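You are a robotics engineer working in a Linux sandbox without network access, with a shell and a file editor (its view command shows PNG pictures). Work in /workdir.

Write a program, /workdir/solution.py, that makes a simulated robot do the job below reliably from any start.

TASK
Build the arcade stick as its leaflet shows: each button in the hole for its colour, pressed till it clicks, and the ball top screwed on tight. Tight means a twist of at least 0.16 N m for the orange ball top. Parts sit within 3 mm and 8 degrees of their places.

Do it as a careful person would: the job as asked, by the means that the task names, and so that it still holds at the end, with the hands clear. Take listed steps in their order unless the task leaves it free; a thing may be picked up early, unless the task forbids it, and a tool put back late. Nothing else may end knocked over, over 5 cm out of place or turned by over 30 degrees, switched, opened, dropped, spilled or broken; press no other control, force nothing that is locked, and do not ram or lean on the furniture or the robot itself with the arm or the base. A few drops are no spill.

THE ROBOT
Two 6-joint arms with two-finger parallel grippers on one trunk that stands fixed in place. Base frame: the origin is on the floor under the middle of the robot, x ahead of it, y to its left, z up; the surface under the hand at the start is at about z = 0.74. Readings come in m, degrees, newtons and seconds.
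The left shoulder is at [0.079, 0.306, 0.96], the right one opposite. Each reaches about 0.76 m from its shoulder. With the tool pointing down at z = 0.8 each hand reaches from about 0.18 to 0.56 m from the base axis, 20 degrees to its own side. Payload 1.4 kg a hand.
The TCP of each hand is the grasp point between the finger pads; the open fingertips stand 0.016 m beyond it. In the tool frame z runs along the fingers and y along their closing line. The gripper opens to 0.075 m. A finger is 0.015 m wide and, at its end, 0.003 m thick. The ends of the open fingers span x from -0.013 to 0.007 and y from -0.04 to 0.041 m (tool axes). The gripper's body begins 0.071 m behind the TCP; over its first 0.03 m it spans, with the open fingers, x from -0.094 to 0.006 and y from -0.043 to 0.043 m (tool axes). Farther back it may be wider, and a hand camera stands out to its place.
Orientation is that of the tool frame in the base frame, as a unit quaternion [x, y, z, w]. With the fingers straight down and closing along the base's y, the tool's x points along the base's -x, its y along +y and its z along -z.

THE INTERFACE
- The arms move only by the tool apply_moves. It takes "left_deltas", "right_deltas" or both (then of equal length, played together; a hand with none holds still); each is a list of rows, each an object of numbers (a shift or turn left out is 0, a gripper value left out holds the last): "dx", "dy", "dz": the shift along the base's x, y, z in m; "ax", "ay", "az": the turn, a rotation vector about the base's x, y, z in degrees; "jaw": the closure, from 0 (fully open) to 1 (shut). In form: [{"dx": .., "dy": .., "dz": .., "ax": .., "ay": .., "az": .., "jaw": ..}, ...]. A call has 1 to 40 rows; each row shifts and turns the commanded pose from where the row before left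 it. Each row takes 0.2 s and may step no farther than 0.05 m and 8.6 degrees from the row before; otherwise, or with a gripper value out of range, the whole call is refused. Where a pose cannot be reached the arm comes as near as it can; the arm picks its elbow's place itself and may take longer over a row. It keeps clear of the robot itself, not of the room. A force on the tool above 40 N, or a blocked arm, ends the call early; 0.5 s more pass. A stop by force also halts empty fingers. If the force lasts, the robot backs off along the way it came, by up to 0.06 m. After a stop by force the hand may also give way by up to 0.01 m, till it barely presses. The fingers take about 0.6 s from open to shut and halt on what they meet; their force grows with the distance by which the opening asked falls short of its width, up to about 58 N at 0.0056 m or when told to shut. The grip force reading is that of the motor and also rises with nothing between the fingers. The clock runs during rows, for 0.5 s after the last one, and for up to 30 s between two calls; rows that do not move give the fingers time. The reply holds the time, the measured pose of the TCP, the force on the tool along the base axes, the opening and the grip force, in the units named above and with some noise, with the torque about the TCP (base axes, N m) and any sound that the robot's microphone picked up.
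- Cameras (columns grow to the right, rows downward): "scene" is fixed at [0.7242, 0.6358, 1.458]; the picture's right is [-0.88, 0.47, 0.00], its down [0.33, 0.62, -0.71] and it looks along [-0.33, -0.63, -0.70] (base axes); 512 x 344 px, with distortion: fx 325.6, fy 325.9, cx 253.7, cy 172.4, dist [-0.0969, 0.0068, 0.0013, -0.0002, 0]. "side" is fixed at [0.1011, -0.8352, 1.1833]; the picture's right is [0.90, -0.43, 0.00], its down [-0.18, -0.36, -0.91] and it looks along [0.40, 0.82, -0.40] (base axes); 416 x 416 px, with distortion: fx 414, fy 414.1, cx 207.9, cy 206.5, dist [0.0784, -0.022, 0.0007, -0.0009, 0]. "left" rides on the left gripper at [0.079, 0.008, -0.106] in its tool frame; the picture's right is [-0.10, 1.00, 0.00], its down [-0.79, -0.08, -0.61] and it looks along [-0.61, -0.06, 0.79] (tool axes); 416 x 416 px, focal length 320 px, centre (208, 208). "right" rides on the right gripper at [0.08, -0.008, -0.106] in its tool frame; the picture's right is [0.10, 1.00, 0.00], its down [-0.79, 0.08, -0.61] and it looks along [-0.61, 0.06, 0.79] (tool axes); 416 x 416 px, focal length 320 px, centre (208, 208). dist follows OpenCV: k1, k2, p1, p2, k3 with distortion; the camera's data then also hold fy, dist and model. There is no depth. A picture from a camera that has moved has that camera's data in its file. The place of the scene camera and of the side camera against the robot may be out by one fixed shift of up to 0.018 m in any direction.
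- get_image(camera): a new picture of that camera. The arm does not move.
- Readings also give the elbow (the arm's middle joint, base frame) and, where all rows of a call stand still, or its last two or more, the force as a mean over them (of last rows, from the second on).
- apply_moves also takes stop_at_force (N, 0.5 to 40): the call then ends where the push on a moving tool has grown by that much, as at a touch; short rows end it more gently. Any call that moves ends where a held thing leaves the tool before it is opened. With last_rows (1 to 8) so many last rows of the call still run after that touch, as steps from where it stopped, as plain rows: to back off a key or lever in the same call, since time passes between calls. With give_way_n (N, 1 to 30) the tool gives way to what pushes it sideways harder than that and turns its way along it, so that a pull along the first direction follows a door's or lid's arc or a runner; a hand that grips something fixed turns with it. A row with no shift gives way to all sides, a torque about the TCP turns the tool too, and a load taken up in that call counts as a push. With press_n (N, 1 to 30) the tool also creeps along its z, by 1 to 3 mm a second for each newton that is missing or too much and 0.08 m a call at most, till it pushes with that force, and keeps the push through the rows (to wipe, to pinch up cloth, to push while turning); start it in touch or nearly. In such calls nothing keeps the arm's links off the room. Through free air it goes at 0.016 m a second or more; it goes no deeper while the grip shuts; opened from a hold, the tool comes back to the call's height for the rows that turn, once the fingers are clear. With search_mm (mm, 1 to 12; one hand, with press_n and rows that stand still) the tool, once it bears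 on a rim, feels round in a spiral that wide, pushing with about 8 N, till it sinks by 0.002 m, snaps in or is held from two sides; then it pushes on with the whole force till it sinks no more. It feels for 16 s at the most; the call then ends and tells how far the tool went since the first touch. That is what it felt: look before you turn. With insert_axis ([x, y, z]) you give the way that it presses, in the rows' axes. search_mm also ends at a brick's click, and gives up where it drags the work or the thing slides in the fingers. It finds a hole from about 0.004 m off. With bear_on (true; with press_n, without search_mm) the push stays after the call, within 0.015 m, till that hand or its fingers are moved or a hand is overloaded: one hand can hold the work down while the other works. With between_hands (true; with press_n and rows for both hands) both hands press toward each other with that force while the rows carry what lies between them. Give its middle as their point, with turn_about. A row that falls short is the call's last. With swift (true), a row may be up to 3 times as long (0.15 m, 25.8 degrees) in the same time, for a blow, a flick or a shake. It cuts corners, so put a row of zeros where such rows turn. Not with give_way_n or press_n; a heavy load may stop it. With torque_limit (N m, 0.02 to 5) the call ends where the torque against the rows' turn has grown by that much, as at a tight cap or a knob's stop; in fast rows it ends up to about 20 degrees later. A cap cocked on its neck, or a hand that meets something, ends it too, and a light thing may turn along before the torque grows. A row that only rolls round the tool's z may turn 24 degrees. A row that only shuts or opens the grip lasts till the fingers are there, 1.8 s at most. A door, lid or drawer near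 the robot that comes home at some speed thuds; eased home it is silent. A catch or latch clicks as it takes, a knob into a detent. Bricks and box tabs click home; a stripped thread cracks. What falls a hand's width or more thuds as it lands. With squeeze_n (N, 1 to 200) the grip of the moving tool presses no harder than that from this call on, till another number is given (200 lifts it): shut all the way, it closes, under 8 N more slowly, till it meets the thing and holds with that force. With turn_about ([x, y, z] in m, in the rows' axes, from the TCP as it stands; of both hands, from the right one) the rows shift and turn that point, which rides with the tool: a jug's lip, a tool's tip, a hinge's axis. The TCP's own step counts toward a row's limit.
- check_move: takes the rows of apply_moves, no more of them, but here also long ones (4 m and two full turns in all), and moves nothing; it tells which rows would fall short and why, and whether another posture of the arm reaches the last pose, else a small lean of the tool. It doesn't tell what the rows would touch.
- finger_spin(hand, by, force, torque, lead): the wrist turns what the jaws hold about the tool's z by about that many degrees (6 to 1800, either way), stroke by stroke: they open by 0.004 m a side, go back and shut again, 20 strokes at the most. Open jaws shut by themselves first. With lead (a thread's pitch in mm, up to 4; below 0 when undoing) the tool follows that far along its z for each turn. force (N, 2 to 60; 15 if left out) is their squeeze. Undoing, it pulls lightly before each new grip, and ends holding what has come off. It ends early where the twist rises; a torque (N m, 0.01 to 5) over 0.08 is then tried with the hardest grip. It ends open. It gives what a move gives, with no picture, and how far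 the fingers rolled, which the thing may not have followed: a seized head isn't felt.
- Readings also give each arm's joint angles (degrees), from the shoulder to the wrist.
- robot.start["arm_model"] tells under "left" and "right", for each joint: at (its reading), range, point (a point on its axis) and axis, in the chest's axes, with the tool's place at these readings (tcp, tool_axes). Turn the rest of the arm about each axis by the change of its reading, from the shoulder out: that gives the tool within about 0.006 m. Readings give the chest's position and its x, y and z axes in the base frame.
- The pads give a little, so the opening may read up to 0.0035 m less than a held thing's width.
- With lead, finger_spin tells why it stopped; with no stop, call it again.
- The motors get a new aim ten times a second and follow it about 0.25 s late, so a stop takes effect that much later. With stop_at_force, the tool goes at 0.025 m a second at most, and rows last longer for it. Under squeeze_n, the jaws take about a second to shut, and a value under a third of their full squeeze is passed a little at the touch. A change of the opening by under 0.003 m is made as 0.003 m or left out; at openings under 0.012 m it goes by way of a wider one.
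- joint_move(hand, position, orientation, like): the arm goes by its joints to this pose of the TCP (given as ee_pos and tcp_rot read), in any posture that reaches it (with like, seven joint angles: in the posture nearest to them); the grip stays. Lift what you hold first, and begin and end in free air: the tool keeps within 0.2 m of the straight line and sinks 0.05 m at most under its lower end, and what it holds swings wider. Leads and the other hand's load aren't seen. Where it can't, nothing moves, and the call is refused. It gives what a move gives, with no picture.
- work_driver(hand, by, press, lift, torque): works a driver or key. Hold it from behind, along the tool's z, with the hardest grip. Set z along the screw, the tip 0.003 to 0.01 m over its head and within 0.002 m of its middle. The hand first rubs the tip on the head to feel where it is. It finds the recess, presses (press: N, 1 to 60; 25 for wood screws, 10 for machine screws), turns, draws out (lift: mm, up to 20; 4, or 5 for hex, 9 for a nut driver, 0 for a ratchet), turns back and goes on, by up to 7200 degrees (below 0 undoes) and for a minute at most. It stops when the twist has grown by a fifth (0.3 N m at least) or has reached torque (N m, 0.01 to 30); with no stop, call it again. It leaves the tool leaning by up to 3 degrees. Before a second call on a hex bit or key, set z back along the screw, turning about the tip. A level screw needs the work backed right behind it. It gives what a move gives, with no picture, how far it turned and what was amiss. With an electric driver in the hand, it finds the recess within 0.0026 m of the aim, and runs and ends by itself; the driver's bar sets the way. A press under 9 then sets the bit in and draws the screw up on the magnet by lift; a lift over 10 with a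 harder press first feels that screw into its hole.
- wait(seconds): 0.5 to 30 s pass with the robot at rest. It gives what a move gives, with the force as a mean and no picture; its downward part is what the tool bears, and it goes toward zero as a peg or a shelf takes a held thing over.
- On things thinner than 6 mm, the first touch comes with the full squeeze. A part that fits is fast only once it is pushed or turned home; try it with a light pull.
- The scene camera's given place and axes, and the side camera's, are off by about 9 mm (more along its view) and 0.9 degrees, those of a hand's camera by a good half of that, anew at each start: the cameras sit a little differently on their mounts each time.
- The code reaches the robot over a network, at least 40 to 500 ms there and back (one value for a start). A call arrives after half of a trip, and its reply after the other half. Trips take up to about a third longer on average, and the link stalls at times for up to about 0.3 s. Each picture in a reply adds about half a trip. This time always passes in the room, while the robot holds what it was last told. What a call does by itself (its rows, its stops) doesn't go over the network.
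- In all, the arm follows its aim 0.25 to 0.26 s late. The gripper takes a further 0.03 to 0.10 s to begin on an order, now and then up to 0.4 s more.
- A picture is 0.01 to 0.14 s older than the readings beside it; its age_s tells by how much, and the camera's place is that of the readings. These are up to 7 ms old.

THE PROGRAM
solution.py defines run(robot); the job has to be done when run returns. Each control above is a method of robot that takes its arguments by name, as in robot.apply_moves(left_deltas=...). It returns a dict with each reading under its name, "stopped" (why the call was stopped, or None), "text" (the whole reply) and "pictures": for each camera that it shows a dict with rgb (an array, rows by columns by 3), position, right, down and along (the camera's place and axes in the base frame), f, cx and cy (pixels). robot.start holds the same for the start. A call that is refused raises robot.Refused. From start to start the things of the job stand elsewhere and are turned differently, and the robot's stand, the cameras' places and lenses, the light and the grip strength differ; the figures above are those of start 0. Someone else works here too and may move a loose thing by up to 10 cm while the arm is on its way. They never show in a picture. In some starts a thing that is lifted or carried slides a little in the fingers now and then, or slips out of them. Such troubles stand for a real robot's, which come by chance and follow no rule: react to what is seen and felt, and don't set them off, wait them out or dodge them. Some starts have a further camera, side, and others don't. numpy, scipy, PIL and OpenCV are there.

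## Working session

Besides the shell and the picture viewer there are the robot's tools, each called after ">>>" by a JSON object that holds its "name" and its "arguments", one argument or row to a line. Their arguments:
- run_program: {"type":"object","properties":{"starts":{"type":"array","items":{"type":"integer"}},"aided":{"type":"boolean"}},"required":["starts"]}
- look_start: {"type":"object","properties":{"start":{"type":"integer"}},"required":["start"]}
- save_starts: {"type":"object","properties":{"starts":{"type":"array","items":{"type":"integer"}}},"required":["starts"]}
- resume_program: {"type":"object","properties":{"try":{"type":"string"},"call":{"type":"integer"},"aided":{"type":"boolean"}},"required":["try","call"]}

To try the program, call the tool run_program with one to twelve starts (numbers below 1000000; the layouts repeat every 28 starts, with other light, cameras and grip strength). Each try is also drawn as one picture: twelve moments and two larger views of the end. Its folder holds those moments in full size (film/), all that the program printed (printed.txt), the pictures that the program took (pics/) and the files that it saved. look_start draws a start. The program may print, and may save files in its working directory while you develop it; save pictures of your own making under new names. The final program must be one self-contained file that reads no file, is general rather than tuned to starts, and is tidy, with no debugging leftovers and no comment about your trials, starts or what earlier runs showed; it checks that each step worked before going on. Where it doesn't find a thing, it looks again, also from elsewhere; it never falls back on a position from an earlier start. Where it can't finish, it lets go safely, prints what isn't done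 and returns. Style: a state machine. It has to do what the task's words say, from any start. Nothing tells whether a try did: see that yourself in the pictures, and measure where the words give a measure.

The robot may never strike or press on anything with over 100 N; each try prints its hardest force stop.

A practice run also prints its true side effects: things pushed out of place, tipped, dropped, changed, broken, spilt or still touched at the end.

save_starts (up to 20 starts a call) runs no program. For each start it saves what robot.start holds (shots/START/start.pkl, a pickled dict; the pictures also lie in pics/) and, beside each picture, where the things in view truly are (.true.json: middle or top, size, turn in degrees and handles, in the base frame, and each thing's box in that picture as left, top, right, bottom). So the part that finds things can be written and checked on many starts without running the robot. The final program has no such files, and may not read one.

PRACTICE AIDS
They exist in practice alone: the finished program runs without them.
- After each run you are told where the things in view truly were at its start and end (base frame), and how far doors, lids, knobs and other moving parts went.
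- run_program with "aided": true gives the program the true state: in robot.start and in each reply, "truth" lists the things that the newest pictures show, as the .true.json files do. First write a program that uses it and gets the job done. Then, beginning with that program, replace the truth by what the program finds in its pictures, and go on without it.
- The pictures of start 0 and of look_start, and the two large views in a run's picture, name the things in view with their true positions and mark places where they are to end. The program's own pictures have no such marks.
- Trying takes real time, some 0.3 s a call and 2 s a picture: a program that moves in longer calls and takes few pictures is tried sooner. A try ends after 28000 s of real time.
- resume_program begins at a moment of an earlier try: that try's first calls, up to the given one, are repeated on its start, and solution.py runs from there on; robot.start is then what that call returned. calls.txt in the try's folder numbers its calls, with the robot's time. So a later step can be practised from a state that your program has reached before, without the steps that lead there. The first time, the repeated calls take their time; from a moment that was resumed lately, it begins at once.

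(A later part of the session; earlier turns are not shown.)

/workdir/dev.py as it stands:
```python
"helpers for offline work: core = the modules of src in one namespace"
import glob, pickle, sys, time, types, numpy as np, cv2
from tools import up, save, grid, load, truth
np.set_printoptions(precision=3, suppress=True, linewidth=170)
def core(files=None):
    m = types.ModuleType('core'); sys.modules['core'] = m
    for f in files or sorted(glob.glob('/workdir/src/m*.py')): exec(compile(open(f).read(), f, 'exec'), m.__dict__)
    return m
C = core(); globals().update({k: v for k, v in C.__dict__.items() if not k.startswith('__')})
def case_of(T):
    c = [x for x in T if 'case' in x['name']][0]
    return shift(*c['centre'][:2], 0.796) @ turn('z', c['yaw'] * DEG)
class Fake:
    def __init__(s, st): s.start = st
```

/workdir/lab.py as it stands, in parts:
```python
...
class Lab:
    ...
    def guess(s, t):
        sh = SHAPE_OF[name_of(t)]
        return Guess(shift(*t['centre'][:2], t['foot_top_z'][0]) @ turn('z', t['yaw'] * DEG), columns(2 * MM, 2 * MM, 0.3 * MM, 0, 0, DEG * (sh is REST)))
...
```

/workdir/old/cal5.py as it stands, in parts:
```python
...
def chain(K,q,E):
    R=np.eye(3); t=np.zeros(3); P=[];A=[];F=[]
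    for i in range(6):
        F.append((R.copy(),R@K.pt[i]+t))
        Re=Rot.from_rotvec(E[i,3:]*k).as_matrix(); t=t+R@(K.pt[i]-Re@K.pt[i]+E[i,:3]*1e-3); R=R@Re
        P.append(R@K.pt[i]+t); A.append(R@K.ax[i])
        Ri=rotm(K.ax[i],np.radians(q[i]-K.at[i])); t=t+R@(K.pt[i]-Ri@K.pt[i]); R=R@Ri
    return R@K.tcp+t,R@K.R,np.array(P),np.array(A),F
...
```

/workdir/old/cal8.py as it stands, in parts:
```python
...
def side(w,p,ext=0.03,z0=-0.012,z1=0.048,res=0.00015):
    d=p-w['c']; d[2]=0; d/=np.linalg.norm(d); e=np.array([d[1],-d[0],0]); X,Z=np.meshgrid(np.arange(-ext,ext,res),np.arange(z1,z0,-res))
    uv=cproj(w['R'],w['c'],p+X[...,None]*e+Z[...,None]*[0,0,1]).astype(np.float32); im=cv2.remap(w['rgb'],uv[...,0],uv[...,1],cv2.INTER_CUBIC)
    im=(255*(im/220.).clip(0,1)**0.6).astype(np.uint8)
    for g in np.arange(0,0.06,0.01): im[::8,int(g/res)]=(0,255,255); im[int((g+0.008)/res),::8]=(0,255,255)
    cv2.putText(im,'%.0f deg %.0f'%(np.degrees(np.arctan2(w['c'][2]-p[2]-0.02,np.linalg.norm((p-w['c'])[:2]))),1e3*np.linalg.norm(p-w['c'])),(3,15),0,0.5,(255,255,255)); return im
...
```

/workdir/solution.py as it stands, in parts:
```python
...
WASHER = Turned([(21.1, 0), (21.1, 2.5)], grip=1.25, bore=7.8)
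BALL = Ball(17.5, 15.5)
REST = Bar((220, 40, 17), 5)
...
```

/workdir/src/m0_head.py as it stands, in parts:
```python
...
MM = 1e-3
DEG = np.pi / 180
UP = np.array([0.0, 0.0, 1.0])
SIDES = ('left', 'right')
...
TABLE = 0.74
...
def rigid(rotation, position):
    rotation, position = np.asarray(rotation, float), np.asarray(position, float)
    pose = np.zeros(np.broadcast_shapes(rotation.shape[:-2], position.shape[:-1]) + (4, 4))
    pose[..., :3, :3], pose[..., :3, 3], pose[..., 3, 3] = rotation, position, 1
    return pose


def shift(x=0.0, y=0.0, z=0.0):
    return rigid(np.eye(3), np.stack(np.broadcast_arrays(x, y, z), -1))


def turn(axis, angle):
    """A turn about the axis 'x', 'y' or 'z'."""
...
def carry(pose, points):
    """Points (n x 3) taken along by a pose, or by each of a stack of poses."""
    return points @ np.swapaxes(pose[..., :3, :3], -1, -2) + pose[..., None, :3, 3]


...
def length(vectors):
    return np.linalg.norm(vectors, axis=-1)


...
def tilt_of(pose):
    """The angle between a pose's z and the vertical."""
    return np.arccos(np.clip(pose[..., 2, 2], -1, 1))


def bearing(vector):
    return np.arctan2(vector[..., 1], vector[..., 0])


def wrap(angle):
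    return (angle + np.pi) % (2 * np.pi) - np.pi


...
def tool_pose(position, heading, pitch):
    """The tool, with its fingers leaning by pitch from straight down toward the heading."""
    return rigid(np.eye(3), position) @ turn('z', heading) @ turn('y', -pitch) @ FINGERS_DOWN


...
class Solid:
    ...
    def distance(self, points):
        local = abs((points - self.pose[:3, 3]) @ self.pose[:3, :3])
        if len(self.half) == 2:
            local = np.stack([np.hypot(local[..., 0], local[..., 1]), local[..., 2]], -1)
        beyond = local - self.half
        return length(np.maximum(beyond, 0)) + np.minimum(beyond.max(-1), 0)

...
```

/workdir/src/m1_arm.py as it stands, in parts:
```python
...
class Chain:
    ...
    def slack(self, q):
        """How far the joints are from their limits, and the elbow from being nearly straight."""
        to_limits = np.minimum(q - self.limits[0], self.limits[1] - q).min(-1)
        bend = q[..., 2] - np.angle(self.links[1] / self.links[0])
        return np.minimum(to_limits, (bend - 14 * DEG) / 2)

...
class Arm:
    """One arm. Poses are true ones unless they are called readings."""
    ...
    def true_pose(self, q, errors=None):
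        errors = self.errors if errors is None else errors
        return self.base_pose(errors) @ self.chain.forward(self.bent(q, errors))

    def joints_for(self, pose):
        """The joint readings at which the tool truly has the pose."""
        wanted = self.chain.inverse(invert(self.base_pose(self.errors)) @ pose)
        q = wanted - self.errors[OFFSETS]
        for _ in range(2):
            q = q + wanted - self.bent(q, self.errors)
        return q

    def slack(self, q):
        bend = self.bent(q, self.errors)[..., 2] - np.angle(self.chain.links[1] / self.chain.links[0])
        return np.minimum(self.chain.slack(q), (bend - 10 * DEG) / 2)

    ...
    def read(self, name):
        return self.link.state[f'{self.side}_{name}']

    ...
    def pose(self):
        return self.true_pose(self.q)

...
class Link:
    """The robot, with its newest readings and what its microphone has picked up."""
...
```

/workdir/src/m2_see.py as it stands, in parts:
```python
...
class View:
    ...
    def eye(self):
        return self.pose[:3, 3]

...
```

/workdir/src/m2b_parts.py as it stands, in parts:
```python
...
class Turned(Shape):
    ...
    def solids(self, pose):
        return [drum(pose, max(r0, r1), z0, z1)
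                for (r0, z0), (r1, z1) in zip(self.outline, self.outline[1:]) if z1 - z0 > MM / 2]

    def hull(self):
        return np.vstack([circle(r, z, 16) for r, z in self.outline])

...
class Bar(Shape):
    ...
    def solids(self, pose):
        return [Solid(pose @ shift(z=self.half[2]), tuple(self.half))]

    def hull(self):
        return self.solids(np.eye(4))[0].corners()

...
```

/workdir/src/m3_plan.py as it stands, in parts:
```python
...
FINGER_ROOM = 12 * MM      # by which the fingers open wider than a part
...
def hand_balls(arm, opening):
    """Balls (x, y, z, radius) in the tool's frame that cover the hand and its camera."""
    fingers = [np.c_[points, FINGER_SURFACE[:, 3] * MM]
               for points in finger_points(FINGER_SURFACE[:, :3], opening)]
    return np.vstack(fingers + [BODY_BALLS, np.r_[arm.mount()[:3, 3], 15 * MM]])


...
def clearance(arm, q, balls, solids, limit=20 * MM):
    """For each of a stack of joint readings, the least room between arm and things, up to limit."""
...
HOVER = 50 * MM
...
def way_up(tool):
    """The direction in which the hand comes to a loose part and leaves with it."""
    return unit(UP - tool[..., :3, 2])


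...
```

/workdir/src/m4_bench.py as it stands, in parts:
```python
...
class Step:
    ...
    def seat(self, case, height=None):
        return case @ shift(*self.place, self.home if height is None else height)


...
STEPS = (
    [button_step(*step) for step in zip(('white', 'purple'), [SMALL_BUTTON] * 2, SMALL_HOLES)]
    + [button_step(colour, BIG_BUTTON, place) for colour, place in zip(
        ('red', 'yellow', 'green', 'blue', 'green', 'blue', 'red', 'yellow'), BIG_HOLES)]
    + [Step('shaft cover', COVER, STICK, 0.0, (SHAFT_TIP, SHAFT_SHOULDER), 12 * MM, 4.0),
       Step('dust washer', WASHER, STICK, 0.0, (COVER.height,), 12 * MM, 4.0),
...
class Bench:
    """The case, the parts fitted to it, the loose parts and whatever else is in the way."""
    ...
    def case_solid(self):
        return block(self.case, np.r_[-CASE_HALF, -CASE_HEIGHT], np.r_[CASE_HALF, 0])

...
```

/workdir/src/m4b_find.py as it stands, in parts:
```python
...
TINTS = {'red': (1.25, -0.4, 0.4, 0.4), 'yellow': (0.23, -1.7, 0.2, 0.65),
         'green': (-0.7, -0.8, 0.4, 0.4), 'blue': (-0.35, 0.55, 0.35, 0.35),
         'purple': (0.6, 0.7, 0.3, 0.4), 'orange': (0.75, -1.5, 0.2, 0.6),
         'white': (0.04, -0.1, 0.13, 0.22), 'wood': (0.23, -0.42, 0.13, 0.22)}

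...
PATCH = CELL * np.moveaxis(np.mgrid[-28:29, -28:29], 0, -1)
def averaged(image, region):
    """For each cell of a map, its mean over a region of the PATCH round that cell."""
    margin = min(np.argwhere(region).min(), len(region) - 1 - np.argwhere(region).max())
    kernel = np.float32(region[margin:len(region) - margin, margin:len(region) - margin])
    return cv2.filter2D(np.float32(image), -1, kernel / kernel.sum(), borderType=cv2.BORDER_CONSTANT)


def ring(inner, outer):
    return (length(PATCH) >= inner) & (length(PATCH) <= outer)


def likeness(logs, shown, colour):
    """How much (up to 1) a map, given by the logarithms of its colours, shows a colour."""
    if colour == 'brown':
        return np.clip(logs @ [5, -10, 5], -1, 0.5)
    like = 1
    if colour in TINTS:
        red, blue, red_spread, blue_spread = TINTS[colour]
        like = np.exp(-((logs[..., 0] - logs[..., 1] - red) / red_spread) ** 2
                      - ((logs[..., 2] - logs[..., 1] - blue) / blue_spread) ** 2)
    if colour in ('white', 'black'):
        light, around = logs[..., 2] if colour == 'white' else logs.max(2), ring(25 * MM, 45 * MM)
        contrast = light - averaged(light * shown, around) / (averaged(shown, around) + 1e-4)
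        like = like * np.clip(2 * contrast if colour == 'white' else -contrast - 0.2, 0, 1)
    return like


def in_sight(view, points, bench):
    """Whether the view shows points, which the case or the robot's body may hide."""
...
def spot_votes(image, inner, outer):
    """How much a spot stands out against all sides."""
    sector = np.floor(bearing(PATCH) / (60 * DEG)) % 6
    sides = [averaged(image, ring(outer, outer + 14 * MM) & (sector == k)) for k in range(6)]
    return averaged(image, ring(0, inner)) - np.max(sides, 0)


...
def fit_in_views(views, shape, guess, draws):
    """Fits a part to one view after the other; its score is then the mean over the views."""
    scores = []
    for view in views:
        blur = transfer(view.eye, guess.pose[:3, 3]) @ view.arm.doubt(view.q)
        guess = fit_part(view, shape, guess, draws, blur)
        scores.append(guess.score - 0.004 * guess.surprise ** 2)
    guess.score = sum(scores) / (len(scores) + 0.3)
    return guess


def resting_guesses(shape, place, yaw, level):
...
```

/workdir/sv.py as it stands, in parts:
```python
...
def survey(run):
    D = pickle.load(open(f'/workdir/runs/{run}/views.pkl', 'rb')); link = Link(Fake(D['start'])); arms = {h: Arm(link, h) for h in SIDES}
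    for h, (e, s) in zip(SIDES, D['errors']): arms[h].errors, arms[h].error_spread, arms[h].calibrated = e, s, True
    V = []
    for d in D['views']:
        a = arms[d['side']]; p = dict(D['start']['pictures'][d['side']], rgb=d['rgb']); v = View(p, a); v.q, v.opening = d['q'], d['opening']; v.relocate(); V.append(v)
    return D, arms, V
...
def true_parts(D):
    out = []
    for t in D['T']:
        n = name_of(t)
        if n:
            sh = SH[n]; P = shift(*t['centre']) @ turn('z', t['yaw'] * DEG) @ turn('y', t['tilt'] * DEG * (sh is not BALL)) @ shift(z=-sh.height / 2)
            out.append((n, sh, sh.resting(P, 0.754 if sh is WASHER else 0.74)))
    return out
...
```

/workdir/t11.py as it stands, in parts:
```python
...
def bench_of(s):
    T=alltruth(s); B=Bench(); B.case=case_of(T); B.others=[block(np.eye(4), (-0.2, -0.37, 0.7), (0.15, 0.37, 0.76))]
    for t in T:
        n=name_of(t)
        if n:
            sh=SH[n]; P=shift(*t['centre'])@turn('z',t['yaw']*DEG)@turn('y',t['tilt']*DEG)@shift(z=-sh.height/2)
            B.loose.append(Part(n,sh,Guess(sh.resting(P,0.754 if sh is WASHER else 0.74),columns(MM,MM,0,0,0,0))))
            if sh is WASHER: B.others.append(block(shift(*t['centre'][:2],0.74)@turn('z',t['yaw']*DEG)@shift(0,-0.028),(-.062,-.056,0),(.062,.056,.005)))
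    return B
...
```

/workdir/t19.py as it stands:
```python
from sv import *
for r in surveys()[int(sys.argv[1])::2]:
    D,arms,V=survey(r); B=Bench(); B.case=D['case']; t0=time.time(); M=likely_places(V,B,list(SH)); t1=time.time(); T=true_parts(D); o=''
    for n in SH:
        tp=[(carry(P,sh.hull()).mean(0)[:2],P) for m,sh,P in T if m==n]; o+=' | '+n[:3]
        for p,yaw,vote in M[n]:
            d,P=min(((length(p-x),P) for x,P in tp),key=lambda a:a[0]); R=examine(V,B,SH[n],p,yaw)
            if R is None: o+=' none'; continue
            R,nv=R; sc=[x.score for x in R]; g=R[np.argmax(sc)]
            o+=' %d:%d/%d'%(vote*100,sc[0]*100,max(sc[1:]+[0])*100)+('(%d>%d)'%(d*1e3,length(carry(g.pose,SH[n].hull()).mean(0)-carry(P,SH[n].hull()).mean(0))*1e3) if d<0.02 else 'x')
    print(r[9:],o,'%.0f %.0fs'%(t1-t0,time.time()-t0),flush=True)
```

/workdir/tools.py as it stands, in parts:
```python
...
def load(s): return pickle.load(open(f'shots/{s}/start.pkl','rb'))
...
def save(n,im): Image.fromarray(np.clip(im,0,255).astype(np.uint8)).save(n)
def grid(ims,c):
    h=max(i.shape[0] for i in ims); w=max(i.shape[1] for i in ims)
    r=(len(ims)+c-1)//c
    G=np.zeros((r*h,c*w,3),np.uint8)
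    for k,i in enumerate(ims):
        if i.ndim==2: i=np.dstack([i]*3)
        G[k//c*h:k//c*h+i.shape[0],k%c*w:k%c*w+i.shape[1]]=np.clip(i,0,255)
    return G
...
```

View /workdir/v/a.png

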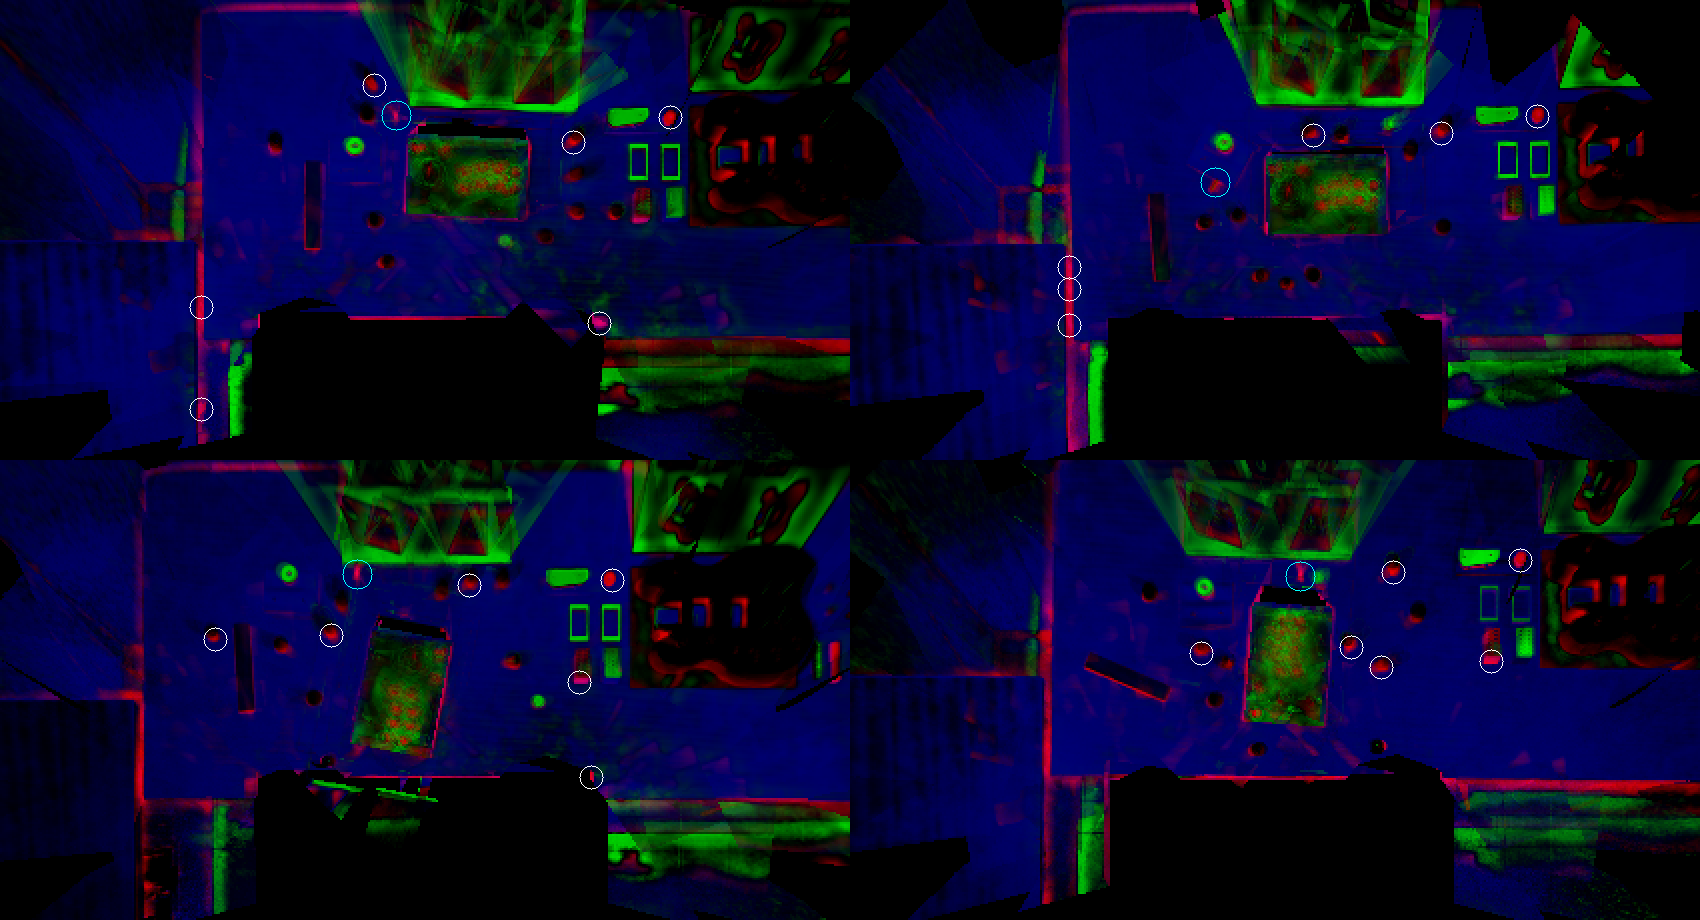

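```bash
cd /workdir && python3 - <<'EOF'
p='/workdir/src/m4b_find.py'; s=open(p).read()
s=s.replace("""         'white': (0.04, -0.1, 0.13, 0.22), 'wood': (0.23, -0.42, 0.13, 0.22)}""","""         'white': (0.04, -0.1, 0.13, 0.22), 'black': (0.18, -0.28, 0.35, 0.5),
         'wood': (0.23, -0.42, 0.13, 0.22)}""")
s=s.replace("""    like = 1
    if colour in TINTS:
        red, blue, red_spread, blue_spread = TINTS[colour]
        like = np.exp(-((logs[..., 0] - logs[..., 1] - red) / red_spread) ** 2
                      - ((logs[..., 2] - logs[..., 1] - blue) / blue_spread) ** 2)
""","""    red, blue, red_spread, blue_spread = TINTS[colour]
    like = np.exp(-((logs[..., 0] - logs[..., 1] - red) / red_spread) ** 2
                  - ((logs[..., 2] - logs[..., 1] - blue) / blue_spread) ** 2)
""").replace("""    sector = np.floor(bearing(PATCH) / (60 * DEG)) % 6
    sides = [averaged(image, ring(outer, outer + 14 * MM) & (sector == k)) for k in range(6)]
""","""    sector = np.rint(bearing(PATCH) / (30 * DEG)) % 12
    sides = [averaged(image, ring(outer, outer + 14 * MM) & (sector == k)) for k in range(12)]
""").replace("-contrast - 0.2, 0, 1)","-1.5 * contrast - 0.3, 0, 1)").replace("[:6]]","[:12]]").replace("""        scores.append(guess.score - 0.004 * guess.surprise ** 2)
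    guess.score = sum(scores) / (len(scores) + 0.3)
""","""        scores.append(guess.score - 0.004 * guess.surprise ** 2)
        if max(scores) < 0.2 * len(scores):
            break
    guess.score = sum(scores) / (len(views) + 0.3)
""")
open(p,'w').write(s)
EOF
sed -i 's/^    for n in SH:/    for n in sys.argv[2:] or SH:/' t19.py; export OMP_NUM_THREADS=1 OPENBLAS_NUM_THREADS=1; python3 t19.py 0 'shaft cover' & python3 t19.py 1 'shaft cover'; wait
```

```text
105  | sha 54:79/40(4>2) 49:2/30x 46:11/27x 45:4/17x none 39:3/16x 36:2/21x 33:17/25x 31:1/27x 31:15/20x 30:5/25x 28:9/18x 4 6s
127  | sha 58:79/27(2>1) 58:7/16x 56:56/54x 55:-3/44x 50:14/31x 49:6/35x 44:3/35x none 31:18/38x 31:13/22x 30:11/14x 30:3/32x 4 7s
116  | sha 52:3/40x 51:13/25x 50:77/37(7>5) 44:4/29x none 33:19/44x 31:12/24x 30:8/14x 26:13/30x 25:12/35x 23:4/20x 22:15/16x 4 6s
112  | sha 64:19/24x 54:5/42x 49:16/19x 44:8/25x 43:72/34(2>1) 42:8/40x 41:24/32x 33:3/28x 31:13/20x 29:4/36x 28:3/25x 26:10/11x 4 7s
121  | sha 62:3/46x 48:15/46x 43:70/24(2>2) 39:4/19x 36:15/33x 34:3/15x 27:6/38x 26:13/15x 25:5/27x 25:12/32x 24:24/22x 24:11/13x 4 7s
119  | sha 76:3/42x 71:2/61(8>4) 51:13/22x 49:15/42x 32:1/10x 30:6/24x 29:12/33x 27:5/31x 24:-5/21x 23:30/17x 22:18/17x 22:11/30x 4 7s
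130  | sha 64:5/35x 58:28/32x 57:3/50x none 40:5/27x 37:65/35(0>2) 35:22/30x none none 31:4/29x 30:4/20x 30:17/21x 4 6s
126  | sha 57:12/37x 51:8/57(9>7) 33:4/20x 32:15/21x 32:5/25x 29:2/7x 29:12/40x 26:1/17x 25:3/15x 24:6/27x 24:22/16x 24:14/21x 4 7s
138  | sha 58:0/38x 51:62/35(6>2) 48:5/22x 38:1/25x 33:4/17x 32:3/3x 31:7/33x 28:7/26x 26:1/4x 25:5/17x 25:13/13x 23:2/19x 4 7s
135  | sha 70:5/45x 44:14/40x 41:16/37x 36:32/47x 35:0/18x 35:73/33(6>2) 33:15/21x 32:4/13x 32:9/17x 31:36/31x 28:6/24x 27:-1/7x 4 7s
```

```bash
cd /workdir && cat > t21.py <<'EOF'
from sv import *
ims=[]
for r,n,k in [('022_start105','ball top',4),('023_start112','ball top',3),('023_start116','ball top',3),('023_start135','dust washer',2),('023_start130','dust washer',1),('023_start119','shaft cover',2)]:
    D,arms,V=survey(r); B=Bench(); B.case=D['case']; T=true_parts(D)
    _,sh,P=[x for x in T if x[0]==n][0]
    if n=='ball top': print([t for t in D['T'] if 'ball' in t['name']][0])
    vs=sorted([v for v in V if in_sight(v,carry(P,sh.hull()),B).mean()>0.4],key=lambda v:length(v.eye-P[:3,3]))[:k]
    ims+=[draw2(v,sh,P,300,r[9:],dots=False,half=90 if sh is WASHER else None) for v in vs]
save('v/a.png',grid(ims,5))
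EOF
python3 t21.py
```

```text
{'name': 'orange ball top', 'centre': [0.292, 0.552, 0.757], 'size': [0.034, 0.034, 0.033], 'yaw': 124.0, 'tilt': 115, 'foot_top_z': [0.731, 0.783]}
{'name': 'orange ball top', 'centre': [0.664, 0.144, 0.756], 'size': [0.034, 0.034, 0.033], 'yaw': -2.0, 'tilt': 0, 'foot_top_z': [0.74, 0.773]}
{'name': 'orange ball top', 'centre': [0.185, 0.118, 0.756], 'size': [0.034, 0.034, 0.033], 'yaw': 81.0, 'tilt': 0, 'foot_top_z': [0.74, 0.773]}
```

View /workdir/v/a.png

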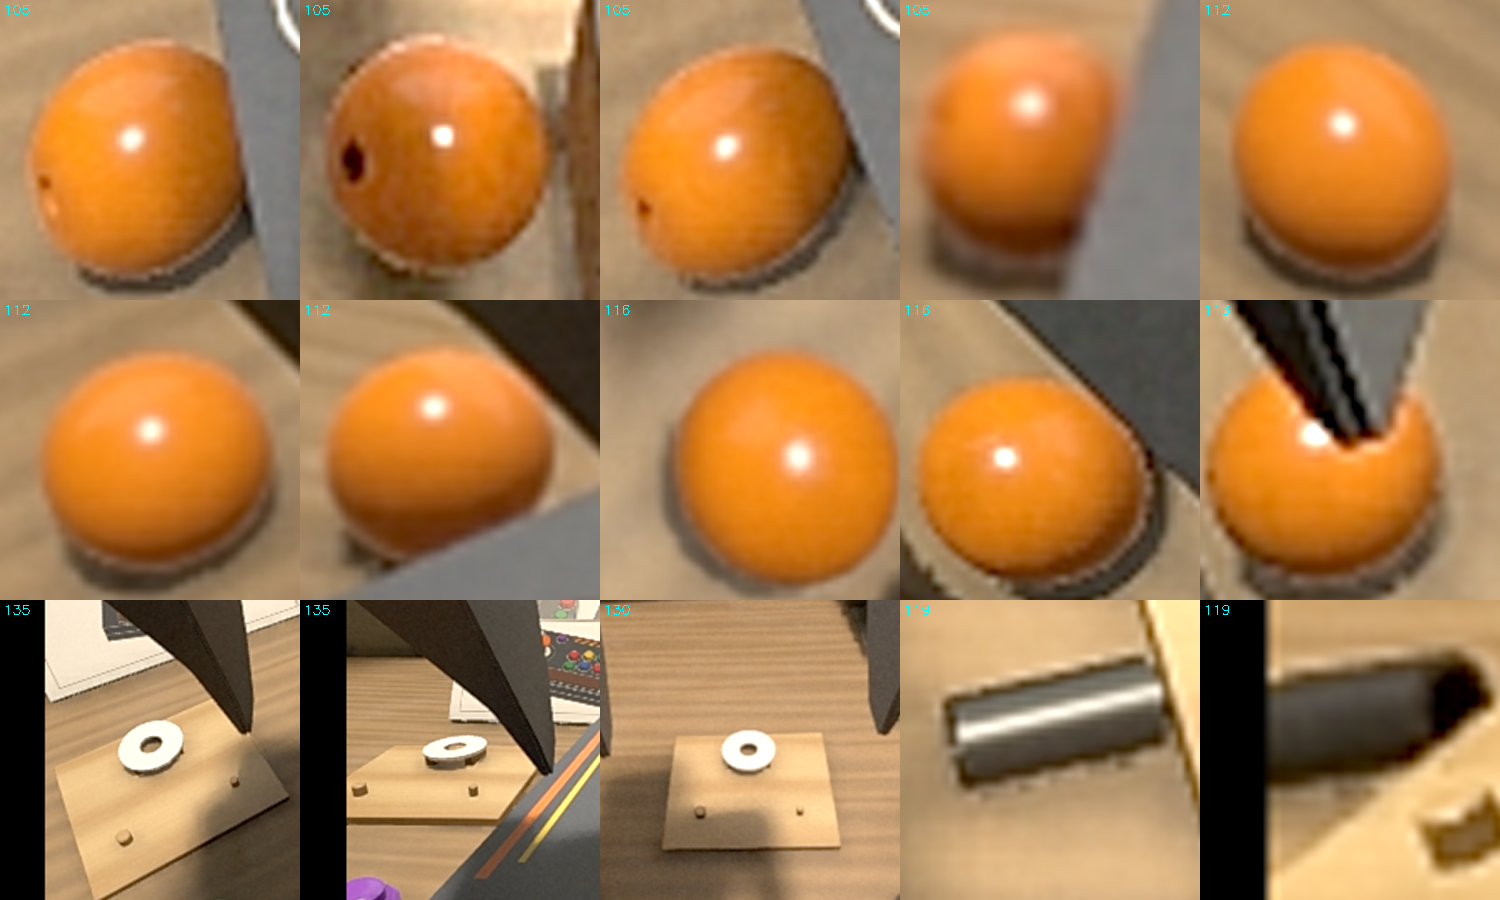

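```bash
cd /workdir && sed -i 's/; B.others=\[block(np.eye(4), (-0.2, -0.37, 0.7), (0.15, 0.37, 0.76))\]//' t11.py && export OMP_NUM_THREADS=1 OPENBLAS_NUM_THREADS=1; (python3 t11.py $(seq 0 2 27) & python3 t11.py $(seq 1 2 27); wait) | sort -n; python3 t9.py | cut -d' ' -f1-12 | head -28 | awk '{printf "%s; ", $0}' | sed 's/holes/h/g;s/stick/s/g;s/rest/r/g'
```

```text
0 L35 L55 R0 L45 R0 R0 R5 R20 R0 R20 L40 L25 L35 L20 17s
1 R5 L0 R55 L15 R40 R30 L15 R15 R20 R25 L0 L25 L0 L20 37s
2 L0 L20 R20 L20 R0 R0 L0 R15 R5 L25 L30 L0 R30L5 L0 15s
3 R30 R20 R10 R0 R0 R0 L35 R0 R0 L50 L10 L15 R15 L15 9s
4 R0 L0 R20 L30 R0 R5 L20 R0 R30 R20 L5 L15 L30 L0R0 35s
5 R25 L35 R0 R30 R25 R0 R0 R0 R5 R15 R15 L20 R5 L25 11s
6 R25 R25 R0 L40 R0 R0 R0 R0 R0 R5 L40R0 L5 L25 L20 28s
7 R40 R30 R0 R0 R10 R0 L0 R25 R0 L35 L45L10 L20 NONE(0.622) L0 28s
8 R35 L30 R0 R0 R0 R0 L20 R0 R0 R10 L30 L15 R25 L10 8s
9 R40 R35 R10 R20 NONE(0.713) R40 L30 R5 R0 R0 L25 L25 NONE(0.671) L15 24s
10 R0 L10 R10 R25 R0 R5 L25 R0 R25 R40 L25 L0 R0 L10R0 18s
11 R25 R0 R0 R0 R0 R0 L30 R0 R20 L15 R25 L50 R25 L20 39s
12 R35 L0 L40 L5 R0 R0 L0 R0 R15 L20 L0 L0 L35 L0 23s
13 R0 L0 R5 R15 R20 R30 R35 R10 R20 NONE(0.681) L50R0 L30 L50R0 L0R0 68s
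14 R25 R20 R0 R15 R25 R30 R0 R20 R10 R25 L45 L20 R5 L15 31s
15 L35 L0 L10 L0 L30 L20 L0 L30 L10 L0 L0 L0 L10 L0 11s
16 R0 L0 R20 L20 L25 R50 L20 R35 L45 L30 L40R0 L25 L0 L30R15 46s
17 R35 L25 R35 R20 R0 R0 R0 R5 R0 L30 L5 L0 R50L5 NONE(0.541) 19s
18 R0 L10 R30 L25 R35 R0 L0 L0 R35 L15 L35 L30 L0 L0 40s
19 R15 L15 R30 R35 R45 R50 L35 R30 R40 R50 L35 L45 L20 R30 17s
20 R0 R30 R0 L20 R0 R0 L15 R20 R0 L0 L0R0 L35 R15 L0 70s
21 L10 L0 L0 L15 L0 L0 L0 L0 L15 L20 L0 L0 NONE(0.340) L5 30s
22 R0 L40 R15 L20 R0 R0 R0 R0 R40 L10 L10R0 L40 L50R5 L10 76s
23 R30 L0 R0 R5 R20 R35 L0 R10 R15 R25 R45R0 L25 L20 L20 46s
24 R35 NONE(0.664) R35 R0 R0 R10 L35 R0 R0 L50R0 L30 L30 L30 L25 45s
25 R45 L30 R35 L35 R15 R45 R0 R0 R0 R20 L15 L35 NONE(0.670) L0 23s
26 R25 R20 R0 L45 R0 R20 R5 R25 R20 R35 R0 L20 L50R5 L15 17s
27 R0 R0 R0 R0 R35 R0 R15 R0 R15 R20 R10 R45 R0 NONE(0.421) 31s
0 14 h 0.60 s [0.56 0.55] r [0.55 0.43] far butt0.707; 1 14 h 0.59 s [0.43 0.42] r [0.56 0.43] far butt0.704; 2 14 h 0.53 s [0.46 0.59] r [0.43 0.46] far ; 3 14 h 0.55 s [0.52 0.5 ] r [0.53 0.38] far; 4 14 h 0.48 s [0.51 0.26] r [0.59 0.37] far ; 5 14 h 0.57 s [0.54 0.5 ] r [0.54 0.37] far; 6 14 h 0.56 s [0.53 0.49] r [0.53 0.37] far cove0.649; 7 14 h 0.55 s [0.48 0.56] r [0.47 0.43] far top0.622; 8 14 h 0.56 s [0.51 0.52] r [0.5 0.4] far ; 9 14 h 0.60 s [0.55 0.57] r [0.54 0.44] far butt0.713; 10 14 h 0.47 s [0.48 0.28] r [0.6  0.33] far; 11 14 h 0.57 s [0.67 0.55] r [0.54 0.49] far ; 12 14 h 0.46 s [0.39 0.52] r [0.39 0.39] far butt0.638; 13 14 h 0.58 s [0.5  0.38] r [0.63 0.44] far; 14 14 h 0.57 s [0.54 0.5 ] r [0.54 0.37] far; 15 14 h 0.42 s [0.26 0.55] r [0.39 0.62] far butt0.627; 16 14 h 0.59 s [0.48 0.45] r [0.59 0.55] far r0.642; 17 14 h 0.53 s [0.45 0.55] r [0.44 0.42] far top0.669; 18 14 h 0.49 s [0.48 0.52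] r [0.36 0.54] far ; 19 14 h 0.68 s [0.52 0.5 ] r [0.65 0.53] far; 20 14 h 0.50 s [0.61 0.49] r [0.48 0.45] far ; 21 14 h 0.41 s [0.28 0.79] r [0.26 0.67] far ; 22 14 h 0.49 s [0.63 0.49] r [0.5  0.48] far; 23 14 h 0.57 s [0.42 0.4 ] r [0.55 0.42] far; 24 14 h 0.61 s [0.58 0.54] r [0.57 0.42] far butt0.684; 25 14 h 0.58 s [0.51 0.59] r [0.49 0.46] far top0.670; 26 14 h 0.57 s [0.54 0.5 ] r [0.54 0.37] far; 27 14 h 0.54 s [0.73 0.45] r [0.73 0.55] far butt0.622; 
```

```bash
cd /workdir && cat > t22.py <<'EOF'
from t11 import *
def best(arm,shape,pose,S,straight=False):
    tools=((pose@turn('z',np.arange(0,360,5 if shape is not REST else 180)*DEG))[:,None]@shape.grasps).reshape(-1,4,4); tools=tools[tools[:,2,2]<-np.cos(70*DEG)]
    q=arm.joints_for(tools); sl=arm.slack(q); k=sl>-2*DEG
    if not k.any(): return 'unreach %.1f'%(sl.max()/DEG)
    tools,q,sl=tools[k],q[k],sl[k]; b=hand_balls(arm,shape.width+FINGER_ROOM); room=clearance(arm,q,b,S,0.012)
    up_=arm.slack(arm.joints_for(rigid(np.eye(3),(UP if straight else way_up(tools))*HOVER)@tools))
    m=np.minimum(sl/DEG-1,room/MM+0.5); i=m.argmax(); pts=carry(tools[i],b[:,:3]); d=np.array([x.distance(pts)-b[:,3] for x in S]+[pts[:,2]-b[:,3]-TABLE]); a,c=np.unravel_index(d.argmin(),d.shape)
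    return 'slack %.1f up %.1f room %.1f lean %.0f q %s solid %s ball %s'%(sl[i]/DEG,up_[i]/DEG,room[i]/MM,180-tilt_of(tools[i])/DEG,(q[i]/DEG).round(),np.round(S[a].half,3) if a<len(S) else 'table',(b[c]/MM).round())
for s,k in [(7,12),(9,4),(9,12),(13,9),(17,13),(24,1),(25,12),(27,13)]:
    B=bench_of(s); link=Link(Fake(load(s))); arms=[Arm(link,h) for h in SIDES]
    for st in STEPS[:k]: B.loose.remove(next(p for p in B.loose if p.name==st.name)); B.fitted.append(st)
    st=STEPS[k]; part=next(p for p in B.loose if p.name==st.name); print(s,st.name,part.guess.pose[:3,3],'case',B.case[:2,3],round(bearing(B.case[:3,0])/DEG))
    for a in arms:
        print('  take',a.side,best(a,st.shape,part.guess.pose,B.solids(part)))
        if st.shape is REST: print('  seat',a.side,best(a,st.shape,st.seat(B.case),B.solids(part),True))
print(arms[0].chain.limits/DEG)
EOF
python3 t22.py
```

```text
7 ball top [ 0.61  -0.009  0.74 ] case [ 0.465 -0.03 ] -90
  take left slack 3.6 up 8.0 room -2.6 lean 35 q [ 31.  76.  35.  35. 100.  15.] solid [0.15  0.1   0.028] ball [  80.    8. -106.   15.]
  take right slack 1.6 up 5.5 room -5.2 lean 35 q [-31.  78.  31.  41.  71. -30.] solid [0.013 0.001] ball [  79.   -9. -106.   15.]
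9 green button [ 0.772 -0.265  0.74 ] case [ 0.515 -0.08 ] -90
  take left unreach -7.0
  take right slack 1.4 up 11.8 room 11.2 lean 55 q [-3. 83. 30. 11. 90.  0.] solid table ball [  79.   -9. -105.   15.]
9 ball top [ 0.667 -0.013  0.74 ] case [ 0.515 -0.08 ] -90
  take left slack 18.0 up 24.1 room -8.2 lean 60 q [ 29.  70.  64. -14.  97.   4.] solid [0.15  0.1   0.028] ball [  50.    0. -122.   24.]
  take right slack 20.8 up 26.5 room -8.3 lean 60 q [-27.  68.  69. -17.  83.  -4.] solid [0.15  0.1   0.028] ball [  50.    0. -122.   24.]
13 yellow button [0.673 0.003 0.74 ] case [ 0.472 -0.093] 4
  take left slack 8.4 up 14.7 room -2.0 lean 50 q [28. 75. 45. 11. 99.  8.] solid [0.15  0.1   0.028] ball [  6. -46. -50.   5.]
  take right slack 3.9 up 11.1 room -11.9 lean 60 q [-34.  82.  36.  12.  52. -27.] solid [0.15  0.1   0.028] ball [  6. -46. -50.   5.]
17 palm rest [0.589 0.413 0.74 ] case [ 0.44  -0.019] -90
  take left slack -1.8 up -7.0 room 1.9 lean 30 q [-19.  85.  24.  70.  60.  92.] solid table ball [-7. 29. 16.  0.]
  seat left slack 27.9 up 24.6 room 4.6 lean 0 q [ 45.  43.  84.  54.  89. -45.] solid [0.15  0.1   0.028] ball [ 6. 29. 16.  0.]
  take right unreach -7.0
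  seat right slack 32.5 up 28.4 room 4.6 lean 0 q [-41.  37.  93.  50.  91.  49.] solid [0.15  0.1   0.028] ball [ 6. 26. 16.  0.]
24 purple button [ 0.662 -0.02   0.74 ] case [ 0.512 -0.124] -93
  take left slack 2.1 up 10.1 room -9.4 lean 60 q [ 20.  84.  32.  13.  51. -27.] solid [0.15  0.1   0.028] ball [  6. -43. -50.   5.]
  take right slack 25.5 up 31.2 room -14.1 lean 65 q [-25.  65.  79. -29.  89.  -1.] solid [0.15  0.1   0.028] ball [  50.    0. -122.   24.]
25 ball top [ 0.666 -0.015  0.74 ] case [ 0.501 -0.023] -92
  take left slack 18.1 up 24.3 room -8.1 lean 60 q [ 28.  70.  64. -14.  94.   3.] solid [0.15  0.1   0.028] ball [  50.    0. -122.   24.]
  take right slack 21.3 up 27.0 room -7.8 lean 60 q [-26.  67.  70. -18.  86.  -3.] solid [0.15  0.1   0.028] ball [  50.    0. -122.   24.]
27 palm rest [0.48  0.277 0.74 ] case [ 0.529 -0.187] 86
  take left slack 34.2 up 32.7 room 4.6 lean 0 q [ 3. 44. 96. 40. 90. -5.] solid table ball [ 6. 29. 16.  0.]
  seat left unreach -7.0
  take right unreach -7.0
  seat right unreach -5.6
[[-148.  -88.    2.  -88.    2. -118.]
 [ 173.  118.  175.   88.  178.  118.]]
```

```bash
cd /workdir && cat > t23.py <<'EOF'
from t11 import *
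C.BODY_BALLS=np.array([(x, y, -94, 33) for x in (-72, -44, -16) for y in (-28, 28)]+[(-44, 0, -135, 55),(25,0,-115,10),(45,0,-113,10),(62,0,-110,10)])*MM
def margins(arm,tools,b,S):
    q=arm.joints_for(tools); pts=carry(tools,b[:,:3]); d=np.stack([x.distance(pts)-b[:,3] for x in S]+[pts[...,2]-b[:,3]-TABLE],1)
    bend=q[:,2]-np.angle(arm.chain.links[1]/arm.chain.links[0])
    return q,arm.slack(q),d
def opt(arm,shape,pose,S,maxroll,grip,width,beyond):
    rng=np.random.default_rng(0); mid=pose[:3,3]+grip*UP; b=hand_balls(arm,width+0.009); S=[x for x in S if x.distance(mid)<0.2]
    mu=np.array([bearing(mid-arm.chain.base),40*DEG,0]); sd=np.array([40,15,40])*DEG
    for it in range(7):
        X=mu+sd*rng.normal(size=(500,3)); X[:,2]=X[:,2].clip(-maxroll,maxroll)
        T=tool_pose(mid,X[:,0],X[:,1])@turn('z',X[:,2])@shift(z=-beyond); q,sl,d=margins(arm,T,b,S)
        miss=length(arm.true_pose(q)[:,:3,3]-T[:,:3,3])
        m=np.minimum(np.minimum(sl/DEG,0)*3-miss/MM+30*(sl>0),d.min((1,2))/MM); k=np.argsort(-m)[:30]; mu=X[k[:8]].mean(0); sd=X[k].std(0)+0.3*DEG
    i=k[0]; a,c=np.unravel_index(d[i].argmin(),d[i].shape)
    return m[i],'%s slack %.1f room %.1f head %.0f pitch %.0f roll %.0f %s %s'%(arm.side[0],sl[i]/DEG,d[i].min()/MM,wrap(X[i,0]-bearing(mid-arm.chain.base))/DEG,X[i,1]/DEG,X[i,2]/DEG,np.round(S[a].half,3) if a<len(S) else 'table',(b[c]/MM).round())
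if __name__=='__main__':
 for s,k in [(7,12),(9,12),(25,12),(13,9),(24,1)]:
    B=bench_of(s); link=Link(Fake(load(s))); arms=[Arm(link,h) for h in SIDES]
    for st in STEPS[:k]: B.loose.remove(next(p for p in B.loose if p.name==st.name)); B.fitted.append(st)
    st=STEPS[k]; part=next(p for p in B.loose if p.name==st.name); sh=st.shape; print(s,st.name,'gap',B.case_solid().distance(part.guess.pose[:3,3]+0.01*UP).round(3))
    for roll,grip,w in [(0,sh.middle[2],sh.width),(90,sh.middle[2],sh.width)]+([(0,0.028,sh.width-0.009),(25,0.028,sh.width-0.009)] if sh is not BALL else []):
        print('  ',roll,grip,max(opt(a,sh,part.guess.pose,B.solids(part),roll*DEG,grip,w,0.0135) for a in arms)[1])
EOF
python3 t23.py
```

```text
7 ball top gap 0.045
   0 0.0155 l slack -0.1 room -0.3 head 15 pitch 34 roll 0 [0.15  0.1   0.028] [  6. -40. -36.   4.]
   90 0.0155 l slack 0.1 room 5.2 head 7 pitch 32 roll -22 table [ 6. 25. 16.  0.]
9 ball top gap 0.052
   0 0.0155 l slack -2.4 room -8.0 head -13 pitch 46 roll -0 [0.15  0.1   0.028] [  6. -40. -36.   4.]
   90 0.0155 l slack -0.1 room -1.1 head -29 pitch 56 roll -31 [0.15  0.1   0.028] [  6. -40. -36.   4.]
25 ball top gap 0.065
   0 0.0155 r slack -1.1 room -3.9 head 38 pitch 53 roll -0 [0.15  0.1   0.028] [  6.  45. -50.   5.]
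   90 0.0155 r slack -0.5 room -1.6 head 33 pitch 39 roll -55 table [ 6. 25. 16.  0.]
13 yellow button gap 0.057
   0 0.0225 l slack 0.0 room 1.2 head 6 pitch 46 roll 0 [0.15  0.1   0.028] [  6. -45. -50.   5.]
   90 0.0225 l slack 0.0 room 10.2 head 2 pitch 45 roll -21 table [ 6. 25. 16.  0.]
   0 0.028 l slack 0.0 room 5.6 head 15 pitch 47 roll 0 [0.15  0.1   0.028] [  6. -35. -36.   4.]
   25 0.028 l slack 0.0 room 15.6 head -1 pitch 45 roll -25 [0.15  0.1   0.028] [  6. -17. -50.   5.]
24 purple button gap 0.044
   0 0.0225 l slack -2.3 room -6.9 head 1 pitch 45 roll 0 [0.15  0.1   0.028] [  6. -36. -36.   4.]
   90 0.0225 l slack 0.4 room 5.7 head -21 pitch 51 roll -44 table [ 6. 21. 16.  0.]
   0 0.028 l slack -0.5 room -1.7 head 1 pitch 46 roll 0 [0.15  0.1   0.028] [  6. -31. -36.   4.]
   25 0.028 l slack 0.0 room 4.5 head -12 pitch 47 roll -25 [0.15  0.1   0.028] [  6. -14. -36.   4.]
```

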